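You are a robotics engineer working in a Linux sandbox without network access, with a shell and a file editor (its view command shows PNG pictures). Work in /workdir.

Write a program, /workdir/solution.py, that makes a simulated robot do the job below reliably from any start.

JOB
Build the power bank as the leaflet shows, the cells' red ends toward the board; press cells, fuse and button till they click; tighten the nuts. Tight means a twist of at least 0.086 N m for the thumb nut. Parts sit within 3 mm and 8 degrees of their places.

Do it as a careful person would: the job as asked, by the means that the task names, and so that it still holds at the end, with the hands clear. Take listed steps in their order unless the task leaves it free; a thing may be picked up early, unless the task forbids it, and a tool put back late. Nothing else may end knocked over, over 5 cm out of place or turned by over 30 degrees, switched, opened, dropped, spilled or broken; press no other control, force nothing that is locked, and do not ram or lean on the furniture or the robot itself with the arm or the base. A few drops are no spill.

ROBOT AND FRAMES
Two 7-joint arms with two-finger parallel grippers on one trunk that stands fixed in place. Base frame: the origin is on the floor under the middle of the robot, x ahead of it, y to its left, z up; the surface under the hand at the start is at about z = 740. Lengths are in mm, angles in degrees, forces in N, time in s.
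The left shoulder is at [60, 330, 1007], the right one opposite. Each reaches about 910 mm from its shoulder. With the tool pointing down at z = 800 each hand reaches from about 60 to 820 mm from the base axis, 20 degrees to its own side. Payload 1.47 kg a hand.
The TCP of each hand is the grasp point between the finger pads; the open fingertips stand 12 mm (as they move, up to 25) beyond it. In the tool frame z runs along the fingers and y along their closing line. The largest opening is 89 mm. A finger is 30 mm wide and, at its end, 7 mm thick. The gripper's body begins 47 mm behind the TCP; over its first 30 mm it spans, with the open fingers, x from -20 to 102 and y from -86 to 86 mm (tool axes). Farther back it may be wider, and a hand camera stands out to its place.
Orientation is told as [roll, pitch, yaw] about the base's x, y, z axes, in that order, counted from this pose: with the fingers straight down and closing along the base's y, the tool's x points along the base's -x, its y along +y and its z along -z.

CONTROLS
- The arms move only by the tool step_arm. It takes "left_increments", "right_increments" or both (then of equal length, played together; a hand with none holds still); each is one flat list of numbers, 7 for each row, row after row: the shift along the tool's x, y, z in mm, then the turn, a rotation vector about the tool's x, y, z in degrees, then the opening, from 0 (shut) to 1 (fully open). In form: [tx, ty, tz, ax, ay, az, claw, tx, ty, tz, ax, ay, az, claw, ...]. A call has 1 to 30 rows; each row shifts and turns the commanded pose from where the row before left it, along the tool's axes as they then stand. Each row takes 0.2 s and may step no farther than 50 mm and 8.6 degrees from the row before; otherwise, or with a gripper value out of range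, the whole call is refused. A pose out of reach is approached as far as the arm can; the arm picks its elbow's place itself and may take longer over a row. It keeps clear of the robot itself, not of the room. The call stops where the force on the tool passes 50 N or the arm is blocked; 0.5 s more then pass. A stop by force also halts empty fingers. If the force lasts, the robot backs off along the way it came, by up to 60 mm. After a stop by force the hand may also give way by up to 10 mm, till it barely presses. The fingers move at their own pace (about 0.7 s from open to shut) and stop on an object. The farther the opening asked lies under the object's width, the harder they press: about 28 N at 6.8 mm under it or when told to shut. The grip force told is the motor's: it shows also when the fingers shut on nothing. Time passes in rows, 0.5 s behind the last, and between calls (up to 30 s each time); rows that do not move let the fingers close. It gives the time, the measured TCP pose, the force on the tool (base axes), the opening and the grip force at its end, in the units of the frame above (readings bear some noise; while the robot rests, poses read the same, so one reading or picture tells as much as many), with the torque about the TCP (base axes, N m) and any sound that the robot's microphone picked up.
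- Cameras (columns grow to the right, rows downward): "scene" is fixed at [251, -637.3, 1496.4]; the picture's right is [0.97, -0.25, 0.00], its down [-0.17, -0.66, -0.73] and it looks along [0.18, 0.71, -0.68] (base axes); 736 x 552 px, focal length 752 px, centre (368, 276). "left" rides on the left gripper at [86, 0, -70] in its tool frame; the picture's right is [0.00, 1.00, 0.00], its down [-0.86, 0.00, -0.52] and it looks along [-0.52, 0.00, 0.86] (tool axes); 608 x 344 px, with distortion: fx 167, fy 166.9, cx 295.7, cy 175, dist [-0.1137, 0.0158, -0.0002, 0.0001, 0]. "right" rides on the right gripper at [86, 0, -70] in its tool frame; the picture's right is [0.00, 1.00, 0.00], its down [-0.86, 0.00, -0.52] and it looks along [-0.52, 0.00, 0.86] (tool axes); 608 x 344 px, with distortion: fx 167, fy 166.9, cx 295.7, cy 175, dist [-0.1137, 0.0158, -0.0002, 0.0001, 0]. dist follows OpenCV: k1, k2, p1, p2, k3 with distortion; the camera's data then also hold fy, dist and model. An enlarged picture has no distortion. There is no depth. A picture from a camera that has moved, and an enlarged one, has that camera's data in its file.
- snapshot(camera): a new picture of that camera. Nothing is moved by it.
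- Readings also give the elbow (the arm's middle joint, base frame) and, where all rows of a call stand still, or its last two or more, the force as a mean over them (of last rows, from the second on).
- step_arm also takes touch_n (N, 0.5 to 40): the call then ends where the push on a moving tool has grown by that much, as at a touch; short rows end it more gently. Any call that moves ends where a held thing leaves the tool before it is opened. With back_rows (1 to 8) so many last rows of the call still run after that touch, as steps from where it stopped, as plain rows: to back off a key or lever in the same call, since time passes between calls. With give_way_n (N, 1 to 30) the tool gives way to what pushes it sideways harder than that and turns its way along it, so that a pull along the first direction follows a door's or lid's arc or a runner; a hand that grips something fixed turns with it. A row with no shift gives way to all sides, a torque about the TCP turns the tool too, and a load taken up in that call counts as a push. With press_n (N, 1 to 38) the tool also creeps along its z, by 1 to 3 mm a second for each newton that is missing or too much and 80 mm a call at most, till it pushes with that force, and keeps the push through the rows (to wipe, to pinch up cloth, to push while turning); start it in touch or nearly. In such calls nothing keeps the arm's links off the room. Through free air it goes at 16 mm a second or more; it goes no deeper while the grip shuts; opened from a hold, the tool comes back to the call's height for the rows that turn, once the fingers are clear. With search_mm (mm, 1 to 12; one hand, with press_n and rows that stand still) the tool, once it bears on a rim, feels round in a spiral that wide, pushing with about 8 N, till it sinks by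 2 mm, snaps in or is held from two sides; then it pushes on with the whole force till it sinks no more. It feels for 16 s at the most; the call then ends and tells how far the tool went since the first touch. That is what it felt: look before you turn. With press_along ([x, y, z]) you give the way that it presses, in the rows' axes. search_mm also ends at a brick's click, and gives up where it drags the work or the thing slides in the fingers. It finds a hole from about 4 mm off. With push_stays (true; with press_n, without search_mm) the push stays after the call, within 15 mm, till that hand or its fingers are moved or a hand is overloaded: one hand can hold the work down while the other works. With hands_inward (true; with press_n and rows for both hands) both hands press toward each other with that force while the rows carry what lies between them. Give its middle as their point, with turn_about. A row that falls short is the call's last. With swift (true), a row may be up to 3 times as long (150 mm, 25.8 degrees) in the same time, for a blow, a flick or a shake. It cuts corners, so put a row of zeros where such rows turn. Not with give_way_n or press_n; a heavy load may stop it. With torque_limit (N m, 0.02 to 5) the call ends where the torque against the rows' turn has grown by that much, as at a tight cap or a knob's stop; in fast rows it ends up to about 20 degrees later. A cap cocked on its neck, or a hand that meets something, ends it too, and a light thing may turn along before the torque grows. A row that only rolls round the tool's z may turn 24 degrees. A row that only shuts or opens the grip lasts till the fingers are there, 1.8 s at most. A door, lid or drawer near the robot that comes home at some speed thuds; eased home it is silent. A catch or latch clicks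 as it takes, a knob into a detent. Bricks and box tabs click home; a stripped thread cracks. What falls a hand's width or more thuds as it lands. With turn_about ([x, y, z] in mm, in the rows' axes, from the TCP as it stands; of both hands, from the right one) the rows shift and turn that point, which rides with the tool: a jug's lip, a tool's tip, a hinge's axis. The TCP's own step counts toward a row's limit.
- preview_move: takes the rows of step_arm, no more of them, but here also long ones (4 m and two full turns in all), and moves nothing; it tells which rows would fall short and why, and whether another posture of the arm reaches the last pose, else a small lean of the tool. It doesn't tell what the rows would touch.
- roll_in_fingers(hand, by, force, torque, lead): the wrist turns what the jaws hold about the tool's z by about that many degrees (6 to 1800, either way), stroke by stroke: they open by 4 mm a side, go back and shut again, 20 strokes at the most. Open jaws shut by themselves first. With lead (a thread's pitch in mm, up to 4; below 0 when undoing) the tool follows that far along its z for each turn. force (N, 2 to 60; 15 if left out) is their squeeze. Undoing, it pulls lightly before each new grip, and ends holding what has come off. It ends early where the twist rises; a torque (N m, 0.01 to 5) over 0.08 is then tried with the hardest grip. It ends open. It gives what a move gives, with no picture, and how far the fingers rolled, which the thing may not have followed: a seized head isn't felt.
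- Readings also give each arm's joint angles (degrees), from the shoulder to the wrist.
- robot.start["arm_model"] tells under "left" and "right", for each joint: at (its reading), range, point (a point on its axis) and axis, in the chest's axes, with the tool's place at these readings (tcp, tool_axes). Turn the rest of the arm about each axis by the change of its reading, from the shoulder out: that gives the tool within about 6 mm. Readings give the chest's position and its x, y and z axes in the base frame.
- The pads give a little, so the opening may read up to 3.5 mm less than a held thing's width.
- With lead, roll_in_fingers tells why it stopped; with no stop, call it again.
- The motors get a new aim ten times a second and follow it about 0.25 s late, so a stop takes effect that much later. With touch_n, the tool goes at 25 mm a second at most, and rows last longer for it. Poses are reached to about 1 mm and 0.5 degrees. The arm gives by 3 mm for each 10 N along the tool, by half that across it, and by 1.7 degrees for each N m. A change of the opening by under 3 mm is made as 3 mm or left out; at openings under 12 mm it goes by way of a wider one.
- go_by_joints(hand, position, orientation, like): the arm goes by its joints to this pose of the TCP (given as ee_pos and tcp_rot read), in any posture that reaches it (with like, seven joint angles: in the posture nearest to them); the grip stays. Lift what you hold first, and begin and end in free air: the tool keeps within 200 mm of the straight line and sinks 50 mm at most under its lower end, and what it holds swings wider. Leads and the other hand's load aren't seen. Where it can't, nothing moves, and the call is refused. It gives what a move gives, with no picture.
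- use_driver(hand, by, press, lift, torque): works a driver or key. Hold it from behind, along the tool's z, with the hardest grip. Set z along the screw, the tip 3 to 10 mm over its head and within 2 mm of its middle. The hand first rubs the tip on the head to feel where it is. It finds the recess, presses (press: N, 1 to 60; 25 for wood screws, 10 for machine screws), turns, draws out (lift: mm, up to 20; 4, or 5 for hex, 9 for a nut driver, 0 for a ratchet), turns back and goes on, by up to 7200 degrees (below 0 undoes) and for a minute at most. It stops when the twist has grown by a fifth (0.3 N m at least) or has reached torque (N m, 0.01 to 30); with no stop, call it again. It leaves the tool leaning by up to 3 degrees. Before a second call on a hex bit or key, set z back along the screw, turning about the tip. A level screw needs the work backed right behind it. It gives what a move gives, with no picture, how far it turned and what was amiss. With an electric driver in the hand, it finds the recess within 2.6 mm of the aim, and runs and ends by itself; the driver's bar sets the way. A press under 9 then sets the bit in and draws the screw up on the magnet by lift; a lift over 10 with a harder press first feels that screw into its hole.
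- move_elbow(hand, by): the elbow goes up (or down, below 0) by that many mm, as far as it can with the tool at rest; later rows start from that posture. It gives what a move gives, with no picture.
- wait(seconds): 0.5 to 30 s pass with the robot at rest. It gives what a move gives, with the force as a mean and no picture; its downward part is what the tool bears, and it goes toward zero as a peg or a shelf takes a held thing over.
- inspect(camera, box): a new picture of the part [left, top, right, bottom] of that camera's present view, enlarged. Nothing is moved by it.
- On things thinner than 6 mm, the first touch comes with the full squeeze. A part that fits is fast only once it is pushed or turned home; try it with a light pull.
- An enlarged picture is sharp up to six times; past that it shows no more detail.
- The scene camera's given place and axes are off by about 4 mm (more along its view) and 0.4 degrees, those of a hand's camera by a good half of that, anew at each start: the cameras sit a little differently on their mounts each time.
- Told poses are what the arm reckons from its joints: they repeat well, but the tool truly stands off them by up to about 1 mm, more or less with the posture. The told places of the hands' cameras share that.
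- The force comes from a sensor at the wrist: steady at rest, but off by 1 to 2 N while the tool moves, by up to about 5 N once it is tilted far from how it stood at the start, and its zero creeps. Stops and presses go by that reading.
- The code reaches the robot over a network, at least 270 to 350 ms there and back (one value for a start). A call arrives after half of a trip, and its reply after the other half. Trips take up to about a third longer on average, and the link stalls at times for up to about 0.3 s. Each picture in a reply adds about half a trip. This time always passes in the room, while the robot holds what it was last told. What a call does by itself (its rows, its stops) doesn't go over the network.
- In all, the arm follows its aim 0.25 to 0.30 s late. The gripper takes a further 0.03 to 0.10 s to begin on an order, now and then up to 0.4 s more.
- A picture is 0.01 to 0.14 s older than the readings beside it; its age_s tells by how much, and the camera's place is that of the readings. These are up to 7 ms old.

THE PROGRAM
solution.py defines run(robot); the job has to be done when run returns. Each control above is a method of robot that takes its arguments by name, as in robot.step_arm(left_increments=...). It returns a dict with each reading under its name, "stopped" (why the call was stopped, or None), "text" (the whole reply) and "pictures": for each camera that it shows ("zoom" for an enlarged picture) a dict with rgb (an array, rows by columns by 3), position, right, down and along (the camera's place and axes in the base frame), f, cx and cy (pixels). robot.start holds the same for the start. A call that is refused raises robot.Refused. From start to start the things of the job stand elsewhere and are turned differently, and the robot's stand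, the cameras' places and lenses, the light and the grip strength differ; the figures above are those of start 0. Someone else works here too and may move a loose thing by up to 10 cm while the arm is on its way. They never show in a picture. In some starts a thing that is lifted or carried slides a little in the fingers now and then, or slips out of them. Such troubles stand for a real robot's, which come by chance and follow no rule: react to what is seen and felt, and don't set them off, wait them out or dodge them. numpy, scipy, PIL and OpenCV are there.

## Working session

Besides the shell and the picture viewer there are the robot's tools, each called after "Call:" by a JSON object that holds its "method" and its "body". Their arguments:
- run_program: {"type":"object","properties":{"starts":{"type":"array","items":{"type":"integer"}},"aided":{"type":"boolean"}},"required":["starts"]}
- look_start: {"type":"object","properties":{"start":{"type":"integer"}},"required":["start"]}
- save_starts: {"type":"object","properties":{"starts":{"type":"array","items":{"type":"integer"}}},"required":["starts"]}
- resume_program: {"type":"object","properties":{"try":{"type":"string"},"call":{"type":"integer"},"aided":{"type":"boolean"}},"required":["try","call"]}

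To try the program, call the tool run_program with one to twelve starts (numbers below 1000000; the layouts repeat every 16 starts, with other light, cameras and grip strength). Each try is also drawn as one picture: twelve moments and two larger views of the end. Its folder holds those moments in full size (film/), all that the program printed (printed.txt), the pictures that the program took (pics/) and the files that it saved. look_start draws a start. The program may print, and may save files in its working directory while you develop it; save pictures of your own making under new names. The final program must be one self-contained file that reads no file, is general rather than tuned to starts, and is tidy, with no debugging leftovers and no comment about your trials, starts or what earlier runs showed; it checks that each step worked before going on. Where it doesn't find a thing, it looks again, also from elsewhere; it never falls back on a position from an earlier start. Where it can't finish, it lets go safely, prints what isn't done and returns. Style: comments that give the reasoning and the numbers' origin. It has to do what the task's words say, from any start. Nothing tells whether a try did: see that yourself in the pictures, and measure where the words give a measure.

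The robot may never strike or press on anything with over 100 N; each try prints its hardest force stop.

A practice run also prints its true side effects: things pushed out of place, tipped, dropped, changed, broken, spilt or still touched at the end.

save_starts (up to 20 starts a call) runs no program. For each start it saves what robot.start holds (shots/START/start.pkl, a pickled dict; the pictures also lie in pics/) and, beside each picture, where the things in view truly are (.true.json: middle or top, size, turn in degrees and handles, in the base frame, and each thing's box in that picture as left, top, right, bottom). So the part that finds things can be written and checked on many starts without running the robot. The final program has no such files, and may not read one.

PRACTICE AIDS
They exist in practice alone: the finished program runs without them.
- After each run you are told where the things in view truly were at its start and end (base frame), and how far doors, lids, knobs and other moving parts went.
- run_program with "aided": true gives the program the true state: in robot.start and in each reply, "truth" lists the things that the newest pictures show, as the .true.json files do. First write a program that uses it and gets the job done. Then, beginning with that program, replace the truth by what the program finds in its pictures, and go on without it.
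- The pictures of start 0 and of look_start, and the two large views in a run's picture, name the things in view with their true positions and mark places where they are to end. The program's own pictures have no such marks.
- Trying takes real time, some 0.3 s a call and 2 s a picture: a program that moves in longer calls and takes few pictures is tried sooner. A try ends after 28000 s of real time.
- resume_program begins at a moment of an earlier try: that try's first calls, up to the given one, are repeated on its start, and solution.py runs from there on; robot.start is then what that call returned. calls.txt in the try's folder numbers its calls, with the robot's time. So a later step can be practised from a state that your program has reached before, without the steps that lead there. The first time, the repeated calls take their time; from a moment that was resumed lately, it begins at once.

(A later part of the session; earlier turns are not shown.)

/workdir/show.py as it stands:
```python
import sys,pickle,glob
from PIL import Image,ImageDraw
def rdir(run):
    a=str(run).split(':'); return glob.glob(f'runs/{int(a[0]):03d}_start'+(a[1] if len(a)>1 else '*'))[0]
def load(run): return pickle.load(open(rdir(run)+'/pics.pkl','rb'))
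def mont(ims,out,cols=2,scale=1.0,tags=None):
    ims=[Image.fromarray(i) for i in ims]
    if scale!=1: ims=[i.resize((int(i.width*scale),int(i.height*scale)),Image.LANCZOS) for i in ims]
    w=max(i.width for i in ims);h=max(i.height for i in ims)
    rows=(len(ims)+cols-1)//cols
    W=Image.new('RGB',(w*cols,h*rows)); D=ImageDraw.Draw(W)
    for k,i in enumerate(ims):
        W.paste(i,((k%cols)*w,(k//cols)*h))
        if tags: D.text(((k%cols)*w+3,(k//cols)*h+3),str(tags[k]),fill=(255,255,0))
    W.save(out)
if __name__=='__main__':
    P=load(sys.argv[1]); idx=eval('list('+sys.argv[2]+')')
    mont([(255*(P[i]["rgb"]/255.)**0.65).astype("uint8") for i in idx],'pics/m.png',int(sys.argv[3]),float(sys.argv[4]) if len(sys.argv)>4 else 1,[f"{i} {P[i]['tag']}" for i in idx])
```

```bash
cd /workdir && cat sol/01_head.py sol/02_models.py
```

```text
"""Build the power bank of the leaflet with two arms and their hand cameras.

Loose parts are found by colour in a top-down map, then measured by fitting a
small solid model to their edges in two close pictures. Before a part goes in,
one picture from just above measures both the case (it has play in its jig) and
the part in the fingers. Every step is felt and looked at afterwards, and a part
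that was moved, has slid or has fallen is found and taken again.

Lengths are in mm, angles in degrees, forces in N. A pose is a 4 x 4 matrix.
"""
from contextlib import suppress
from copy import copy
from dataclasses import dataclass, field, replace
from functools import cache
from itertools import product

import cv2
import numpy as np
from scipy import ndimage
from scipy.spatial.transform import Rotation

TABLE_Z = 740.0  # from the task; refined by touch before anything is gripped
X, Y, UP = np.eye(3)


class Setback(Exception):
    """A step did not work out; the part is to be looked for and taken again."""


class Dropped(Setback):
    """The part left the fingers at this place."""

    def __init__(self, place):
        super().__init__("it slipped out of the fingers")
        self.place = place


class Stuck(Exception):
    """The job cannot be carried on."""


# ---------------------------------------------------------------- geometry

def pose(position=(0, 0, 0), axes=np.eye(3)):
    T = np.eye(4)
    T[:3, :3], T[:3, 3] = axes, position
    return T


def turn(x=0.0, y=0.0, z=0.0):
    """The rotation with this rotation vector."""
    return Rotation.from_rotvec([x, y, z], degrees=True).as_matrix()


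def rotation_vector(axes):
    return Rotation.from_matrix(axes).as_rotvec(degrees=True)


def at(x=0.0, y=0.0, z=0.0, yaw=0.0):
    return pose((x, y, z), turn(z=yaw))


def inverse(T):
    return pose(-T[:3, :3].T @ T[:3, 3], T[:3, :3].T)


def carry(T, points):
    return np.asarray(points, float) @ T[:3, :3].T + T[:3, 3]


def unit(v):
    v = np.asarray(v, float)
    return v / (np.linalg.norm(v, axis=-1, keepdims=True) + 1e-12)


def bearing(v):
    return np.degrees(np.arctan2(v[1], v[0]))


def wrap(angle):
    return (angle + 180) % 360 - 180


def span(a, b):
    """Distance in the plane of the table."""
    return float(np.hypot(a[0] - b[0], a[1] - b[1]))


def frame(x, z):
    x, z = unit(x), unit(z)
    return np.stack([x, np.cross(z, x), z], 1)


DOWN = np.diag([-1.0, 1.0, -1.0])  # the tool's axes at roll, pitch and yaw 0


def tool_at(x, y, z, yaw):
    return pose((x, y, z), turn(z=yaw) @ DOWN)


def tool_yaw(T):
    return bearing(-T[:2, 0])


def nudged(T, step, axes=np.eye(3)):
    """T shifted by step[:3] and turned about its own origin by step[3:], along the given axes. Takes stacks too."""
    T = T.copy()
    T[..., :3, 3] += step[..., :3] @ axes.T
    T[..., :3, :3] = Rotation.from_rotvec(step[..., 3:] @ axes.T, degrees=True).as_matrix() @ T[..., :3, :3]
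    return T


# ---------------------------------------------------------------- solid models

LYING_X = turn(y=90)  # takes a prism's own z axis to x
LYING_Y = turn(x=90)  # takes it to -y, and the prism's y to z


@dataclass
class Prism:
    """A convex outline drawn out along z. With bottom == top it is a mark on a face."""
    outline: np.ndarray
    bottom: float
    top: float
    tint: str = None
    axes: np.ndarray = field(default_factory=lambda: np.eye(3))
    rounding: tuple = (0, 0)  # radii of the bottom and top edges

    def corners(self, z):
        return np.column_stack([self.outline, np.full(len(self.outline), z)]) @ self.axes.T

    def vertices(self):
        return np.vstack([self.corners(self.bottom), self.corners(self.top)])

    def normals(self):
        """Outward normals of the sides, the bottom and the top."""
        edge = np.roll(self.outline, -1, 0) - self.outline
        sides = unit(np.column_stack([edge[:, 1], -edge[:, 0], np.zeros(len(edge))]))
        return np.vstack([sides, -UP, UP]) @ self.axes.T


def box(x, y, z, tint=None, rounding=0):
    (x0, x1), (y0, y1) = sorted(x), sorted(y)
    return Prism(np.array([[x0, y0], [x1, y0], [x1, y1], [x0, y1]], float), *z, tint, rounding=(rounding, rounding))


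def rod(x, y, diameter, z, tint=None, axes=np.eye(3), rounding=(0, 0)):
    angles = np.arange(28) * 2 * np.pi / 28
    outline = np.column_stack([np.cos(angles), np.sin(angles)]) * diameter / 2 + [x, y]
    return Prism(outline, *z, tint, axes, rounding)


def about(middle, size):
    return middle - size / 2, middle + size / 2


class Model:
    """Prisms, with points sampled along their edges (those above z = lowest) for fitting to pictures."""

    def __init__(self, prisms, spacing=1.0, lowest=-np.inf):
        self.solids, self.colours = [p for p in prisms if p.top > p.bottom], {p.tint for p in prisms}
        self.corners = np.vstack([p.vertices() for p in self.solids])
        self.planes = np.vstack([p.normals() for p in self.solids])
        self.offsets = np.concatenate([(p.normals() @ p.vertices().T).max(1) for p in self.solids])
        self.first_plane = np.cumsum([0] + [len(p.outline) + 2 for p in self.solids[:-1]])
        samples = []
        for prism in prisms:
            for start, end, face_a, face_b, smooth, radius in self.edges(prism):
                count = max(1, round(np.linalg.norm(end - start) / spacing))
                for t in (np.arange(count) + 0.5) / count:
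                    samples.append((start + t * (end - start), unit(end - start), face_a, face_b, smooth, radius,
                                    TINTS.index(prism.tint) if prism.tint else -1))
        (self.points, self.tangents, self.face_a, self.face_b,
         self.smooth, self.radii, self.tints) = map(np.array, zip(*(s for s in samples if s[0][2] > lowest)))

    @staticmethod
    def edges(prism):
        low, high, normals = prism.corners(prism.bottom), prism.corners(prism.top), prism.normals()
        count = len(low)
        for i in range(count):
            j = (i + 1) % count
            if prism.top == prism.bottom:
                yield high[i], high[j], normals[-1], normals[-1], False, 0
            else:
                yield low[i], low[j], normals[i], normals[-2], False, prism.rounding[0]
                yield high[i], high[j], normals[i], normals[-1], False, prism.rounding[1]
                yield low[j], high[j], normals[i], normals[j], count > 8, min(prism.rounding) * (count <= 8)

    def contains(self, points):
        return (np.maximum.reduceat(points @ self.planes.T - self.offsets, self.first_plane, 1) < 0).any(1)

    def hides(self, points, eye):
        """Which points lie behind or within a solid, seen from the eye (both in the model's frame)."""
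        depth = points @ self.planes.T - self.offsets + 0.1  # the margin keeps a solid from hiding its own edges
        rate = (eye - points) @ self.planes.T
        cross = -depth / np.where(np.abs(rate) < 1e-9, 1e-9, rate)
        enter = np.maximum.reduceat(np.where(rate <= -1e-9, cross, 0), self.first_plane, 1)
        leave = np.minimum.reduceat(np.where(rate > -1e-9, cross, 1), self.first_plane, 1)
        return (np.maximum(enter, 0) < leave).any(1)


# The kit's measures, taken from enlarged pictures of its parts. The case's frame
# stands on the table under its middle, with the board's end toward -y.
TINTS = ["table", "wood", "grey", "black", "green", "blue", "clear", "red", "orange", "brass"]
JIG_TOP, FLOOR, RIB_TOP, RIM, STUD_TOP = 7.0, 10.4, 19.2, 37.0, 49.0
CELL_D = 18.3
CELL_TOP = FLOOR + CELL_D
BOARD_Y, BOARD_Z = -74.5, 14.3
PLATE_Y = (-45.7, 24.2, 94.05)
BAY_X, BAY_Y = (-11.1, 11.1), (-10.75, 59.1)
STUDS = ((-19.5, -104.05), (19.5, 104.05), (19.5, -104.05), (-19.5, 104.05))  # crosswise, as nuts are tightened


def case_prisms():
    prisms = [box((-25, 25), (-109, 109), (JIG_TOP, FLOOR))]
    a, b, c = PLATE_Y  # the ribs leave 4 mm slots for the plates
    ribs = ((a - 4.8, a - 2), (a + 2, b - 2), (b + 2, c - 2), (c + 2, c + 4.8))
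    prisms += [box((-1.4, 1.4), y, (FLOOR, RIB_TOP)) for y in ribs]
    for side in (-1, 1):
        prisms += [box((25.05 * side, 28 * side), (-112, 112), (JIG_TOP, RIM)),
                   box((-25, 25), (109.1 * side, 112 * side), (JIG_TOP, RIM))]
        prisms += [box((20.8 * side, 25.05 * side), y, (FLOOR, RIB_TOP)) for y in ribs]
        prisms += [box((14.1 * side, 25.05 * side), (99.1 * end, 109.1 * end), (FLOOR, RIM)) for end in (-1, 1)]
        for y, shift in ((y, shift) for y in BAY_Y for shift in (-8.75, 8.75)):  # the clamps' guides
            prisms.append(box((22.1 * side, 25.05 * side), about(y + shift, 2.3), (RIB_TOP, 36)))
        for y in BAY_Y:  # the plus and minus signs
            prisms += [box(about(11.1 * side, 8.6), about(y - 23.4, 1.9), (FLOOR, FLOOR)),
                       box(about(11.1 * side, 1.9), about(y - 23.4, 8.6), (FLOOR, FLOOR)),
                       box(about(11.1 * side, 1.9), about(y + 23.15, 7.8), (FLOOR, FLOOR))]
    prisms += [rod(x, y, 4, (RIM, STUD_TOP - 0.8)) for x, y in STUDS]
    for x, y in ((0, -91), (16, -58), (-16, -58)):  # the board's pegs
        prisms += [rod(x, y, 8, (FLOOR, BOARD_Z)), rod(x, y, 4, (BOARD_Z, 19.2))]
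    return prisms


CASE = Model(case_prisms(), 1.5)

# Each part's frame is at its middle, with z up as it sits in the power bank.
PLATE_PRISMS = [box((-24.5, 24.5), (-1.55, 1.55), (-12, 12), "green"),
                *(rod(x, -2.4, 10, (1.55, 1.55), axes=turn(z=face) @ LYING_Y) for x in BAY_X for face in (0, 180))]
PLATE, SLOTTED_PLATE = Model(PLATE_PRISMS), Model(PLATE_PRISMS, lowest=-1)  # a slot hides the lower half
CELL = Model([rod(0, 0, CELL_D, (-32.3, 24), "blue", LYING_X),  # a small nub at the red end makes up the 65 mm
              rod(0, 0, CELL_D, (24, 31), "red", LYING_X)])
CLAMP = Model([box((-24.5, 24.5), (-7, 7), (-2.3, 2.3), "black"), box((-23.7, 23.7), (-6.2, 6.2), (-3.7, 3.7))])
BOARD = Model([  # its frame is at the middle of the card
    box((-22.5, 22.5), (-23.4, 23.4), (-1, 1), "green"),
    box((-8, 8), (-8, 8), (1, 13), rounding=1.6),                    # the switch
    rod(0, 0, 3.9, (13, 17.2), rounding=(0, 0.8)),                   # its stem
    box((-9.85, 11.85), (12.2, 21.95), (1, 8.8)),                    # the fuse's holder
    box(about(0.95, 15), about(17.1, 3.0), (8.8, 8.8)),              # its slot
    box(about(-0.8, 8.1), (-23.35, -16.5), (1, 4.1), rounding=1),    # the socket
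    *(box(about(x, a), about(y, b), (1, 2))                          # the chips
      for x, y, a, b in ((14, -14.5, 8, 8.7), (-15.5, -0.5, 8.8, 8.9), (15.6, 11.5, 5.7, 6.9))),
    *(rod(x, y, 5, (1, 1)) for x, y in ((16.5, 0), (-16.5, 16), (-16.5, -16)))])
CAP = Model([rod(0, 0, 13, (-8, 8), "red", rounding=(0, 1.26))], 0.7)
BLADE = np.array([(5.5, -1), (10.3, -1), (11.9, -0.4), (11.9, 0.4), (10.3, 1), (5.5, 1)])  # from the side, tapered
FUSE = Model([box((-9.5, 9.5), (-2.6, 2.6), (-5.5, 5.5), "orange", 1.1),  # its frame is at the middle of the body
              *(Prism(BLADE, *about(x, 5.2), axes=LYING_X) for x in (-4.4, 4.4))], 0.7)
COVER = Model([box((-112, 112), (-28, 28), (-2.5, 2.5), "clear"), rod(-BOARD_Y, 0, 16, (2.5, 2.5))], 2.0)
NUT_BODY = Model([rod(0, 0, 15.8, (-3.7, 5.5), "brass")], 0.7)
NUT = Model([*NUT_BODY.solids, rod(0, 0, 10, (-5.5, -3.7)), rod(0, 0, 4.65, (5.5, 5.5))], 0.7)  # with collar and hole


def fingertip(opening):
    """How far the fingertips stand beyond the TCP: they swing back as the fingers open."""
    return float(np.interp(opening, [0, 13, 26, 44, 56, 67, 89], [24.5, 25.2, 25.3, 23.7, 22.0, 19.5, 12.4]))


def fingers(opening):
    """The fingers in the tool's frame, a little oversize, as things that hide others."""
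    tip, inner = fingertip(opening), opening / 2
    prisms = []
    for side in (-1, 1):
        prisms += [box((-16, 16), (side * inner, side * (inner + 9)), (tip - 20, tip + 0.5)),
                   box((-17, 17), (side * inner, side * (inner + 16)), (tip - 45, tip - 17)),
                   box((-17, 17), (side * inner, side * (inner + 40)), (-60, tip - 38))]
    return Model(prisms, 100)
```

```bash
cd /workdir && cat sol/03_vision.py; cat t53.py t52.py off.py x38.py
```

```text
# ---------------------------------------------------------------- pictures

def sample(image, uv):
    """The image's values at these pixel positions (columns, rows); zero outside of it."""
    flat = np.ascontiguousarray(uv, np.float32).reshape(-1, 2)
    count = len(flat)
    grid = np.vstack([flat, np.zeros((-count % 1024 or 1024, 2), np.float32)]).reshape(-1, 1024, 2)
    values = cv2.remap(image, grid, None, cv2.INTER_LINEAR)
    return values.reshape(-1, *image.shape[2:])[:count].reshape(*uv.shape[:-1], *image.shape[2:])


def ramp(value, start, end):
    return np.clip((value - start) / (end - start), 0, 1)


def log_colours(rgb):
    """ln(red / green), ln(blue / green) and ln(green): shadow changes only the last."""
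    logs = np.log(cv2.GaussianBlur(rgb.astype(np.float32), (0, 0), 0.8) + 3)
    return logs[..., 0] - logs[..., 1], logs[..., 2] - logs[..., 1], logs[..., 1]


def table_colour(views):
    """The commonest greenish colour; all others are counted from it, which undoes a camera's cast."""
    colours = np.vstack([np.dstack(log_colours(view.rgb)).reshape(-1, 3) for view in views])
    greenish = colours[(colours[:, 0] < -0.03) & (colours[:, 1] < -0.03)]
    if len(greenish) < 0.02 * len(colours):
        raise Stuck("the table is not in view")
    middle = np.median(greenish, 0)
    return np.median(colours[np.hypot(*(colours - middle)[:, :2].T) < 0.06], 0)


def camera_pose(picture):
    u, _, vt = np.linalg.svd(np.array([picture[k] for k in ("right", "down", "along")], float).T)
    return pose(picture["position"], u @ vt)


class View:
    """An enlarged picture with its camera's corrected place, and the tool's pose beside it."""

    def __init__(self, picture, eye, tool, opening):
        self.rgb = picture["rgb"].astype(np.float32)
        self.f, self.centre = picture["f"], np.array([picture["cx"], picture["cy"]]) - 0.5
        self.told, self.eye, self.tool = camera_pose(picture), eye, tool
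        self.size = np.array(self.rgb.shape[1::-1])
        self.hiders = [(fingers(opening), tool)]
        self._tints = {}

    @property
    def camera(self):
        return self.told @ self.eye.correction

    def project(self, points):
        q = carry(inverse(self.camera), points)
        return self.centre + self.f * q[..., :2] / np.maximum(q[..., 2:], 1)

    def inside(self, uv, margin=1):
        return ((uv >= margin) & (uv <= self.size - 1 - margin)).all(-1)

    def pixels_per_mm(self, point):
        return self.f / carry(inverse(self.camera), point)[2]

    def slide(self, point, z):
        """The point at height z that lies on the same line of sight."""
        origin = self.camera[:3, 3]
        return origin + (point - origin) * (z - origin[2]) / (point[2] - origin[2])

    def hidden(self, points):
        mask = np.zeros(len(points), bool)
        for model, T in self.hiders:
            back = inverse(T)
            mask |= model.hides(carry(back, points), carry(back, self.camera[:3, 3]))
        return mask

    def covered(self, uv, tint):
        """Which pixels show the view's own fingers, or a known thing of the colour that is looked for."""
        known = self.hiders[:1] + [(model, T) for model, T in self.hiders if tint in model.colours]
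        return sample(np.any([silhouette(model, T, self) for model, T in known], 0).astype(np.uint8), uv) > 0

    def behind(self, things):
        """The same view, for fitting something that these (model, pose) pairs may hide."""
        view = copy(self)
        view.hiders = self.hiders + list(things)
        return view

    def bare(self):
        """The same view, for something that may as well lie on top of the known things."""
        view = copy(self)
        view.hiders = self.hiders[:1]
        return view

    def tint(self, name):
        """How surely each pixel shows this material, from 0 to 1."""
        if not self._tints:
            u, v, light = (a - b for a, b in zip(log_colours(self.rgb), self.eye.table_colour))
            # Glare moves each colour along a line toward grey, so the classes are wedges that
            # open away from grey, which lies at (0.14, 0.10) counted from the table's green. Each
            # bound runs between the colours that two neighbouring materials have in the pictures.
            table = ramp(np.hypot(u, v), 0.105, 0.07)
            grey = ramp(np.hypot(u - 0.14, v - 0.11), 0.115, 0.08)
            tints = {
                "table": table,
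                "wood": ramp(np.hypot(u - 0.33, (v + 0.2) * 0.8), 0.17, 0.12),
                "grey": grey,
                "black": grey * ramp(light, -0.15, -0.45),
                "green": ramp(u, -0.08, -0.14) * ramp(v, 0.03, -0.02),
                "blue": ramp(v, 0.33, 0.40) * ramp(u, 0.0, -0.15),
                "clear": ramp(v, 0.14, 0.19) * ramp(v, 0.42, 0.35) * ramp(u, 0.06, 0.0),
                "red": ramp(u, 0.4, 0.6) * ramp(v + 0.25 * (u - 0.6), -0.1, -0.02),
                "orange": ramp(u, 0.45, 0.53) * ramp(v + 0.9 * (u - 0.58), -0.06, -0.14),
                "brass": ramp(u, 0.56, 0.48) * ramp(v + 0.6 * u, -0.08, -0.17) * ramp(u, -0.05, 0.05),
            }
            self._tints.update({k: m.astype(np.float32) for k, m in tints.items()})
        return self._tints[name]


def silhouette(model, T, view):
    mask = np.zeros(view.rgb.shape[:2], np.uint8)
    for solid in model.solids:
        corners = view.project(carry(T, solid.vertices()))
        cv2.fillConvexPoly(mask, cv2.convexHull(np.clip(np.round(corners), -5000, 5000).astype(np.int32)), 1)
    return mask > 0


class Plan:
    """Views laid flat on a level plane: rows run along x, columns along y."""

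    def __init__(self, views, low, high, z, step, tint=""):
        self.low, self.step, self.z, self.views = np.array(low[:2], float), step, z, views
        xs, ys = (np.arange(a, b, step) for a, b in zip(low[:2], high[:2]))
        points = np.stack(np.broadcast_arrays(xs[:, None], ys[None, :], z), -1)
        self.pixels = [v.project(points) for v in views]
        self.seen = [v.inside(uv) & ~v.covered(uv, tint) for v, uv in zip(views, self.pixels)]
        # Each place is taken from the view that looks at it most nearly from above.
        distances = [np.where(seen, np.linalg.norm(points[..., :2] - v.camera[:2, 3], axis=-1), np.inf)
                     for v, seen in zip(views, self.seen)]
        self.source, self.known = np.argmin(distances, 0), np.any(self.seen, 0)
        self._layers = {}

    def layer(self, name):
        if name not in self._layers:
            each = [sample(v.tint(name), uv) * seen for v, uv, seen in zip(self.views, self.pixels, self.seen)]
            self._layers[name] = np.take_along_axis(np.array(each), self.source[None], 0)[0]
        return self._layers[name]

    def place(self, row, column):
        return np.array([*(self.low + self.step * np.array([row, column])), self.z])

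    def read(self, image, points):
        return sample(image, ((points[..., :2] - self.low) / self.step)[..., ::-1])

    def stencil(self, patch, yaw, reach):
        """Weights that average over a Patch turned by yaw."""
        offsets = np.arange(-reach, reach + 1) * self.step
        x, y = np.meshgrid(offsets, offsets, indexing="ij")
        c, s = np.cos(np.radians(yaw)), np.sin(np.radians(yaw))
        along, across = c * x + s * y, c * y - s * x
        outside = np.maximum(np.abs(along) - patch.length / 2, np.abs(across) - patch.width / 2)
        if patch.round:
            outside = np.hypot(along, across) - patch.length / 2
        weights = ramp(outside, self.step / 2, -self.step / 2)
        if patch.border:
            weights = ramp(outside, patch.border + 3, patch.border + 2) * ramp(outside, patch.border - 1, patch.border)
        return (weights / weights.sum()).astype(np.float32)

    def match(self, pattern, least, apart):
        """Places where the pattern (a list of Patches) scores at least so much: (score, point, yaw), best first."""
        size = max(np.hypot(p.length / 2, p.width / 2) + p.border + 4 for p in pattern)
        yaws = [0] if all(p.round for p in pattern) else np.arange(0, 180, 15 if size < 20 else 6 if size < 60 else 3)
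        best, best_yaw = np.zeros(self.source.shape, np.float32), np.zeros(self.source.shape)
        for yaw in yaws:
            score = sum(p.weight * cv2.filter2D(self.layer(p.tint), -1, self.stencil(p, yaw, int(size / self.step)),
                                                borderType=cv2.BORDER_CONSTANT) for p in pattern)
            best_yaw[score > best] = yaw
            best = np.maximum(best, score)
        found = []
        while best.max() >= least and len(found) < 12:
            row, column = np.unravel_index(best.argmax(), best.shape)
            found.append((float(best[row, column]), self.place(row, column), best_yaw[row, column]))
            cv2.circle(best, (int(column), int(row)), int(apart / self.step), 0, -1)
        return found


@dataclass
class Patch:
    """A rectangle or disc of one material in a pattern; with a border, the band that far outside of it."""
    tint: str
    weight: float
    length: float
    width: float
    border: float = 0.0
    round: bool = False


def blot(tint, ground, length, width, round):
    """A pattern that is of this material within and of any other around, best of the ground's."""
    return [Patch(name, sign * weight, length, width, border=border, round=round)
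            for name, weight in ((tint, 1), (ground, -0.3)) for sign, border in ((1, 0), (-1, 3))]


# ---------------------------------------------------------------- fitting models to pictures

class Outline:
    """The edge points of a model that one view shows, with the edges' normals in the picture."""

    def __init__(self, model, T, view):
        eye = carry(inverse(T), view.camera[:3, 3])
        sight = unit(eye - model.points)
        facing_a, facing_b = (model.face_a * sight).sum(1), (model.face_b * sight).sum(1)
        rim = (facing_a > 0) != (facing_b > 0)
        # An edge behind a face that is seen edge-on all but merges with the edge in front of it.
        crease = (facing_a > 0.12) & (facing_b > 0.12) & ~model.smooth & (model.radii == 0)
        sideways = np.cross(model.tangents, sight)
        world = carry(T, model.points)
        index = np.flatnonzero((rim | crease) & (np.linalg.norm(sideways, axis=1) > 0.3)
                               & view.inside(view.project(world), 4))
        self.index = index = index[~model.hides(model.points[index], eye) & ~view.hidden(world[index])]
        corner, sideways = (model.face_a + model.face_b)[index], unit(sideways[index])
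        outward = sideways * np.where((sideways * corner).sum(1, keepdims=True) < 0, -1, 1)
        # A rounded edge shows its outline where the line of sight grazes it.
        self.view, self.points = view, model.points[index] + model.radii[index, None] * (outward - corner)
        self.uv = view.project(carry(T, self.points))
        self.along = unit(view.project(carry(T, self.points + 0.1 * model.tangents[index])) - self.uv)
        normal, away = self.along[:, ::-1] * [1, -1], view.project(carry(T, self.points + 0.1 * outward)) - self.uv
        self.normal = normal * np.where((normal * away).sum(1, keepdims=True) < 0, -1, 1)
        self.tints = np.where(rim[index], model.tints[index], -1)
        self.sides = np.where(rim[index], np.hstack([outward, -outward]).argmax(1), -1)  # which way the outline faces
        self.scale = view.pixels_per_mm(world[index].mean(0) if len(index) else T[:3, 3])

    def scores(self, poses, width):
        """How much contrast, and how much of the model's own colour, the edges have at each pose."""
        few = np.random.default_rng(0).permutation(len(self.points))[:300]
        normal, tints = self.normal[few], self.tints[few]
        uv = self.view.project(self.points[few] @ poses[:, :3, :3].transpose(0, 2, 1) + poses[:, None, :3, 3])
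        reach = max(1.0, width * self.scale)
        inner, outer = uv - reach * normal, uv + reach * normal
        soft = cv2.GaussianBlur(self.view.rgb, (0, 0), reach / 2)
        a, b = sample(soft, inner), sample(soft, outer)
        contrast = np.linalg.norm(a - b, axis=-1) / (np.linalg.norm(a + b, axis=-1) / 2 + 25)
        total = (contrast / (contrast + 0.12) * self.view.inside(uv, reach + 1)).sum(1)
        for tint in set(tints) - {-1}:
            layer, own = cv2.GaussianBlur(self.view.tint(TINTS[tint]), (0, 0), reach / 2), tints == tint
            total += (sample(layer, inner[:, own]) - sample(layer, outer[:, own])).sum(1)
        return total / len(few)

    def gaps(self, window):
        """For each point, how far along its normal the picture's edge lies (pixels), and how clear that edge is."""
        reach = max(1.5, window * self.scale)
        steps = np.arange(-np.ceil(reach) - 2, np.ceil(reach) + 2.1, 0.5)
        line = self.uv[:, None] + steps[:, None] * self.normal[:, None]
        profile = sum(sample(self.view.rgb, line + side * self.along[:, None]) for side in (-1.5, -0.5, 0.5, 1.5)) / 4
        slope = np.linalg.norm(profile[:, 4:] - profile[:, :-4], axis=-1)
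        slope /= np.linalg.norm(profile, axis=-1).mean(1, keepdims=True) + 25
        steps, left, middle, right = steps[3:-3], slope[:, :-2], slope[:, 1:-1], slope[:, 2:]
        clear = middle ** 2 / (middle ** 2 + 0.05 ** 2) * ((middle >= left) & (middle > right))
        rows, best = np.arange(len(slope)), (clear * np.exp(-0.5 * (steps / reach) ** 2)).argmax(1)
        left, middle, right = left[rows, best], middle[rows, best], right[rows, best]
        between = np.clip(0.25 * (left - right) / np.minimum(left - 2 * middle + right, -1e-9), -0.25, 0.25)
        return steps[best] + between, clear[rows, best]

    def weighed_gaps(self, window):
        """Gaps with weights that leave out far ones (Tukey's), per square pixel."""
        gap, clear = self.gaps(window)
        fade = np.maximum(0, 1 - (gap / max(1.2, window * self.scale)) ** 2) ** 2
        # An edge is found to about 0.3 pixels, but neighbouring points err alike: hence a whole pixel.
        return gap, clear * fade

    def across(self, T):
        return (self.view.project(carry(T, self.points)) * self.normal).sum(1)


class Canvas:
    """A square of 96 mm that faces a camera. It counts +1 where the view shows a colour, -1 where it shows
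    another, and nothing where a known thing may be in the way."""
    SIZE, STEP = 80, 1.2

    def __init__(self, view, middle, tint):
        sight = middle - view.camera[:3, 3]
        self.camera = pose(view.camera[:3, 3], frame(np.cross(view.camera[:3, 1], sight), sight))
        self.distance = np.linalg.norm(sight)
        flat = (np.indices((self.SIZE, self.SIZE)).T.reshape(-1, 2) - self.SIZE / 2) * self.STEP
        points = middle + flat @ self.camera[:3, :2].T
        uv = view.project(points)
        worth = 2 * sample(view.tint(tint), uv) - 1
        worth[view.covered(uv, tint) | ~view.inside(uv) | (view.hidden(points) & (worth < 0))] = 0
        self.worth = worth.reshape(self.SIZE, self.SIZE)

    def scores(self, solid, poses):
        """What the solid's silhouette counts at each pose."""
        poses = inverse(self.camera) @ poses
        q = solid.vertices() @ poses[:, :3, :3].transpose(0, 2, 1) + poses[:, None, :3, 3]
        corners = (q[..., :2] / q[..., 2:] * self.distance / self.STEP + self.SIZE / 2) * 16  # in 16ths of a cell
        return np.array([np.vdot(cv2.fillConvexPoly(np.zeros_like(self.worth), cv2.convexHull(c), 1, shift=4), self.worth)
                         for c in np.round(corners).astype(np.int32)])


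@dataclass
class Fit:
    pose: np.ndarray
    match: float  # the share of the visible edges that lie on edges of the picture; the worst view counts most


def search(model, guesses, views, width):
    """The best of these poses, which must all show about the same edges as the first; and its score."""
    guesses = np.array(guesses)
    outlines = [o for o in (Outline(model, guesses[0], v) for v in views) if len(o.points) >= 8]
    if not outlines:
        return guesses[0], 0.0
    scores = np.mean([o.scores(guesses, width) for o in outlines], 0)
    return guesses[scores.argmax()], scores.max()


def around(T, reach, steps, axes=np.eye(3)):
    """Poses on a grid round T, T itself first: reach and steps are given for each of the six coordinates."""
    ranges = [np.arange(-int(r / s), int(r / s) + 1) * s if r else [0.0] for r, s in zip(reach, steps)]
    grid = np.stack(np.meshgrid(*ranges), -1).reshape(-1, 6)
    return nudged(np.tile(T, (len(grid), 1, 1)), grid[np.argsort(np.abs(grid).sum(1))], axes)


def refine(model, start, views, doubt, expected=None, axes=np.eye(3), windows=(1.2, 1.0, 0.7, 0.5, 0.4, 0.4)):
    """Gauss-Newton fit of the edges, held to the expected pose within doubt (three shifts, three turns).
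    Each round looks for the picture's edges within a narrower window, in mm."""
    T, expected = start, start if expected is None else expected
    prior = np.diag(1 / np.square(np.array(doubt, float)))
    for window in windows:
        off = np.concatenate([axes.T @ (T[:3, 3] - expected[:3, 3]),
                              axes.T @ rotation_vector(T[:3, :3] @ expected[:3, :3].T)])
        normal, target, matches = prior.copy(), -prior @ off, []
        for view in views:
            outline = Outline(model, T, view)
            if len(outline.points) < 8:
                continue
            gap, weight = outline.weighed_gaps(window)
            base = outline.across(T)
            slopes = np.column_stack([(outline.across(nudged(T, 0.01 * e, axes)) - base) / 0.01 for e in np.eye(6)])
            normal += slopes.T @ (slopes * weight[:, None])
            target += slopes.T @ (gap * weight)
            matches.append(weight.mean())
        T = nudged(T, np.linalg.solve(normal, target), axes)
    match = len(matches) / sum(1 / (m + 1e-9) for m in matches) if matches else 0.0
    return Fit(T, match)


def calibrate(eye, views, fits, case):
    """Corrects a camera's place on its mount from views of the case at several yaws; gives the case's pose.
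    It starts from each view's own fit, since the views disagree by twice the camera's error."""
    # The task tells how far a mount is off. The case lies level, and its height was felt.
    prior = np.diag(1 / np.square([3, 3, 4, 0.4, 0.4, 0.4, 5, 5, 0.05, 0.05, 0.05, 3]))
    start, off = case, np.zeros(12)

    def set_to(values):
        eye.correction = pose(values[:3], turn(*values[3:6]))
        return nudged(start, values[6:])

    marks = [Outline(CASE, fit.pose, view) for fit, view in zip(fits, views)]
    trusts = [float(fit.match > 0.7 * max(f.match for f in fits)) for fit in fits]
    for window in (None, None, 1.2, 0.8, 0.5, 0.4, 0.4):
        normal, target = prior.copy(), -prior @ off
        for view, mark, trust in zip(views, marks, trusts):
            T = set_to(off)
            outline = Outline(CASE, T, view) if window else mark
            base = outline.across(T)
            gap, weight = outline.weighed_gaps(window) if window else ((mark.uv * mark.normal).sum(1) - base, trust)
            slopes = np.column_stack([(outline.across(set_to(off + 0.01 * e)) - base) / 0.01 for e in np.eye(12)])
            weight = weight * np.full(len(gap), 0.05)  # the told poses, not the edges, set the accuracy here
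            normal += slopes.T @ (slopes * weight[:, None])
            target += slopes.T @ (gap * weight)
        off += np.linalg.solve(normal, target)
    return set_to(off)


def find_case(expected, view, rough=False):
    """The case's pose in this view. A rough guess, or an uncorrected camera, may be off by 15 mm in any direction."""
    axes, T = expected[:3, :3], expected
    if rough:
        T, _ = search(CASE, around(T, (15, 15, 15, 0, 0, 1.5), (1.9, 2.5, 3.7, 1, 1, 1.5), axes), [view], 1.6)
        T, _ = search(CASE, around(T, (3, 3, 4, 0, 0, 1.5), (1, 1, 2, 1, 1, 0.75), axes), [view], 1.0)
        expected = pose(T[:3, 3], axes)
    T, _ = search(CASE, around(T, (2.5, 2.5, 1, 0, 0, 0.5), (0.6, 0.6, 1, 1, 1, 0.5), axes), [view], 0.6)
    return refine(CASE, T, [view], (3, 3, 1, 0.03, 0.03, 2), expected, axes, (1.0, 0.7, 0.5, 0.4))


from t52 import *
ims=[]; D=drops(int(sys.argv[1])); part=int(sys.argv[2]); KIND={}
for name,r,call,step,p,ns in D[part::2]:
    job=r.job(call); kind=PLATES
    views=[r.view(job,n) for n in ns]; arm=views[0].eye.arm; built=job.built(arm); seen=[x.behind(built) for x in views]; t=time.time()
    fits=list(tumbled(kind,arm.case,p,seen)); 
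    print(name,step,'%.1fs'%(time.time()-t),[(six(f.pose).round(),round(f.match,2),round(colour_share(kind,f.pose,seen),2),genuine(kind,f,seen,arm.table_z,built)) for f in fits],flush=True)
    for v in seen:
        u=np.clip(v.project(np.array([*p[:2],765.])),[125,110],[608-125,344-110]).astype(int)
        im=draw(v,[(kind.model,f.pose) for f in fits])[u[1]-110:u[1]+110,u[0]-125:u[0]+125].copy(); cv2.putText(im,f'{name} s{step}',(3,14),0,.5,(255,255,0)); ims.append(im)
pickle.dump(ims,open(f'pics/p{part}.pkl','wb'))
from off import *
def drops(run):
    out=[]
    for d in sorted(glob.glob(f'runs/{run:03d}_start*')):
        name=f"{run}:{d.split('start')[1]}"; r=Run(name); pend=None
        for l in r.log:
            m=re.match(r'==== step (\d+) (.*) call (\d+)',l)
            if m: call=int(m[3]); step=int(m[1])
            if l.startswith('INJECTED DROP'): pend=[np.array(re.search(r'\[(.*)\]',l)[1].split(),float),[]]
            m=re.match(r'#(\d+) look',l)
            if m and pend:
                pend[1].append(int(m[1]))
                if len(pend[1])==2: out.append((name,r,call,step,*pend)); pend=None
    return out
if __name__=='__main__':
    ims=[]
    for name,r,call,step,p,ns in drops(int(sys.argv[1])):
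        job=r.job(call)
        for n in ns:
            v=r.view(job,n); u=np.clip(v.project(np.array([*p[:2],765.])),[125,110],[608-125,344-110]).astype(int)
            im=draw(v)[u[1]-110:u[1]+110,u[0]-125:u[0]+125].copy(); cv2.putText(im,f'{name} s{step} #{n}',(3,14),0,.5,(255,255,0)); ims.append(im)
    while len(ims)%6: ims.append(ims[0]*0)
    cv2.imwrite('pics/m.png',np.vstack([np.hstack(ims[i:i+6]) for i in range(0,len(ims),6)])[...,::-1]); print(len(ims))
"""Offline access to a recorded dev run with the present sol/ code."""
import os; os.environ['OPENBLAS_NUM_THREADS']='1'
import glob,pickle,json,re,sys,time,types
exec(compile(''.join(open(f).read() for f in sorted(glob.glob('/workdir/sol/0*.py'))),'sol','exec'))
from show import rdir,mont
np.set_printoptions(precision=2,suppress=True,linewidth=200)
cv2.setNumThreads(1)
VERBOSE=[False]
def six(T): return np.concatenate([T[:3,3],rotation_vector(T[:3,:3])])
def note(*a,**k):
    if VERBOSE[0]: print('  @',*a)
def _all(path):
    f=open(path,'rb'); out=[]
    while True:
        try: out.append(pickle.load(f))
        except EOFError: return out
class Run:
    def __init__(s,run):
        s.d=rdir(run); s.R=_all(s.d+'/replies.pkl'); s.states=_all(s.d+'/state.pkl')
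        s.log=open(s.d+'/log.txt').read().split('\n')
        s.looks=[(int(m[1]),m[2]) for m in (re.match(r'#(\d+) look (\w+)',l) for l in s.log) if m]
        s.files=dict(zip([n for n,_ in s.looks],sorted(glob.glob(s.d+'/pics/*_zoom.png'),key=lambda f:int(os.path.basename(f).split('_')[0]))[-len(s.looks):]))
        s.hands=dict(s.looks)
        start=dict(s.R[0]); start['pictures']={h:s.states[0]['arms'][i]['lens'] for i,h in enumerate(('right','left'))}
        s.robot=types.SimpleNamespace(start=start)
    def job(s,call):
        st=[x for x in s.states if x['call']<=call][-1] if call>=s.states[0]['call'] else s.states[0]
        job=Job(s.robot)
        for a,d in zip(job.arms,st['arms']):
            for k in ('aim','asked','case','table_z','parked'): setattr(a,k,d[k])
            a.eye.mount,a.eye.correction,a.eye.table_colour=d['mount'],d['correction'],d['table_colour']
        job.done=STEPS[:st['done']]; job.leaflet_x=st['leaflet_x']; job.surveys=st['surveys']
        views=[]
        for png,f,c,told,tool,hand in [x['views'] for x in s.states if x['views'] and x['call']<=st['call']][-1]:
            p=dict(rgb=cv2.imdecode(png,1),f=f,cx=c[0]+.5,cy=c[1]+.5,position=told[:3,3],right=told[:3,0],down=told[:3,1],along=told[:3,2])
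            views.append(View(p,job.arms[hand=='left'].eye,tool,OPEN))
        job.bench=Bench(views)
        return job
    def view(s,job,n):
        f=s.files[n]; p=json.load(open(f[:-3]+'json')); p['rgb']=cv2.imread(f)[...,::-1].copy()
        hand=s.hands[n]; eye=job.arms[hand=='left'].eye
        w=[r[hand+'_gripper_width'] for r in s.R[:n+1-(s.states[0]['call'] if s.R[0]['time']>1 else 0)] if hand+'_gripper_width' in r][-1]
        return View(p,eye,camera_pose(p)@inverse(eye.mount),w)
def draw(view,fits=(),text=''):
    im=(255*(view.rgb/255.)**.65).astype(np.uint8)
    for m,T in fits:
        o=Outline(m,T,view)
        if len(o.points):
            g,w=o.weighed_gaps(0.4)
            for uv,ww in zip(np.round(o.uv).astype(int),w):
                if 0<=uv[1]<im.shape[0] and 0<=uv[0]<im.shape[1]: im[uv[1],uv[0]]=(0,255,0) if ww>.4 else (255,0,255)
    cv2.putText(im,text,(3,14),0,.5,(255,255,0))
    return im
_look_in = Job.look_in
def _li(self, arm, step, S):
    seen = _D.__dict__.setdefault('dropped', set()); key = id(step); kind = step.kind
    if key in seen or kind in (COVERS, NUTS): return _look_in(self, arm, step, S)
    seen.add(key); rng = np.random.default_rng()
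    goal = arm.above(arm.case @ step.seat @ S @ inverse(arm.held.pose))
    beside = self.beside_case(arm, goal); way = unit(beside[:3, 3] - goal[:3, 3]); d = rng.uniform(0, 32)
    self.go(arm, beside); start = arm.aim
    path = [at(*(way * x)) @ goal for x in (d + 25, d + 5, d - 12, d - 24)]
    poses, rows = [arm.aim] + path, []
    for i, s in enumerate(inverse(a) @ b for a, b in zip(poses, poses[1:])):
        rows += [float(v) for v in (*s[:3, 3], *rotation_vector(s[:3, :3]), 0 if i < 3 else (arm.opening + 10) / OPEN)]
    arm.read(arm.robot.step_arm(**{arm.hand + '_increments': rows})); arm.aim = arm.tool
    arm.grip(min(arm.opening + 8, OPEN))
    place = goal[:3, 3].copy(); _say('INJECTED DROP', kind.name, d, place)
    raise Dropped(place)
Job.look_in = _li
_do = Job.do
def _d(self, step):
    _D.step_t = _D.t
    try: _do(self, step)
    except Stuck as e:
        print('GAVE UP', step.kind.name, e); _say('GAVE UP', e)
        raise
Job.do = _d
_spot = Job.spot
def _s(self, step, point, arms):
    if _D.t - _D.step_t > STEP_MAX: raise Stuck('dev: step too long')
    return _spot(self, step, point, arms)
Job.spot = _s
STEP_MAX = 400
```

```bash
cd /workdir && ls runs | tail -30; ls runs/037_start81 runs/037_start81/film; cat fm.py
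```

```text
036_start56
036_start58
036_start59
036_start60
036_start61
036_start63
037_start80
037_start81
037_start82
037_start83
037_start84
037_start85
037_start86
037_start87
037_start88
037_start89
037_start90
037_start91
038_start48
038_start49
038_start50
038_start51
038_start53
038_start54
038_start56
038_start57
038_start59
038_start60
038_start61
038_start63
runs/037_start81:
calls.txt
film
film.png
pics
printed.txt
solution.py

runs/037_start81/film:
00_0s.png
01_53s.png
02_114s.png
03_159s.png
04_226s.png
05_317s.png
06_446s.png
07_626s.png
08_918s.png
09_1102s.png
10_1294s.png
11_1537s.png
"""fm.py run 'list of calls' cols scale : montage of a run's zoom pictures by call number (inspect calls)"""
import sys,glob,os,cv2,numpy as np
from show import rdir
d=rdir(sys.argv[1]); calls=[l.split() for l in open(d+'/calls.txt')]
ins=[int(c[0]) for c in calls if c[3]=='inspect']; tm={int(c[0]):c[1] for c in calls}
files=sorted(glob.glob(d+'/pics/*_zoom.png'),key=lambda f:int(os.path.basename(f).split('_')[0]))
F=dict(zip(ins,files)); want=eval(sys.argv[2]); want=[n for n in want if n in F]
cols=int(sys.argv[3]); s=float(sys.argv[4]); ims=[]
for n in want:
    im=cv2.imread(F[n]); im=(255*(im/255.)**.65).astype(np.uint8); im=cv2.resize(im,(int(608*s),int(344*s)),interpolation=cv2.INTER_AREA)
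    cv2.putText(im,f'#{n} t{tm[n]}',(3,14),0,.5,(0,255,255)); ims.append(im)
while len(ims)%cols: ims.append(ims[0]*0)
cv2.imwrite('pics/m.png',np.vstack([np.hstack(ims[i:i+cols]) for i in range(0,len(ims),cols)])); print(len(ins),len(files),want)
```

```bash
cd /workdir && python3 - <<'E'
import cv2,glob,os,numpy as np
ims=[]
for s in (81,86,88,90):
    d=f'runs/037_start{s}'
    files=sorted(glob.glob(d+'/pics/*_zoom.png'),key=lambda f:int(os.path.basename(f).split('_')[0]))
    # last pictures: nuts' checks; find cover check (about 4*5+1 from the end)
    for f in (files[-29],files[-22],files[-1]):
        im=cv2.imread(f); im=(255*(im/255.)**.65).astype(np.uint8); cv2.putText(im,f'{s} {os.path.basename(f)}',(3,14),0,.5,(0,255,255)); ims.append(im)
cv2.imwrite('pics/m.png',np.vstack([np.hstack(ims[i:i+3]) for i in range(0,12,3)]))
E
```

```text
(no output)
```

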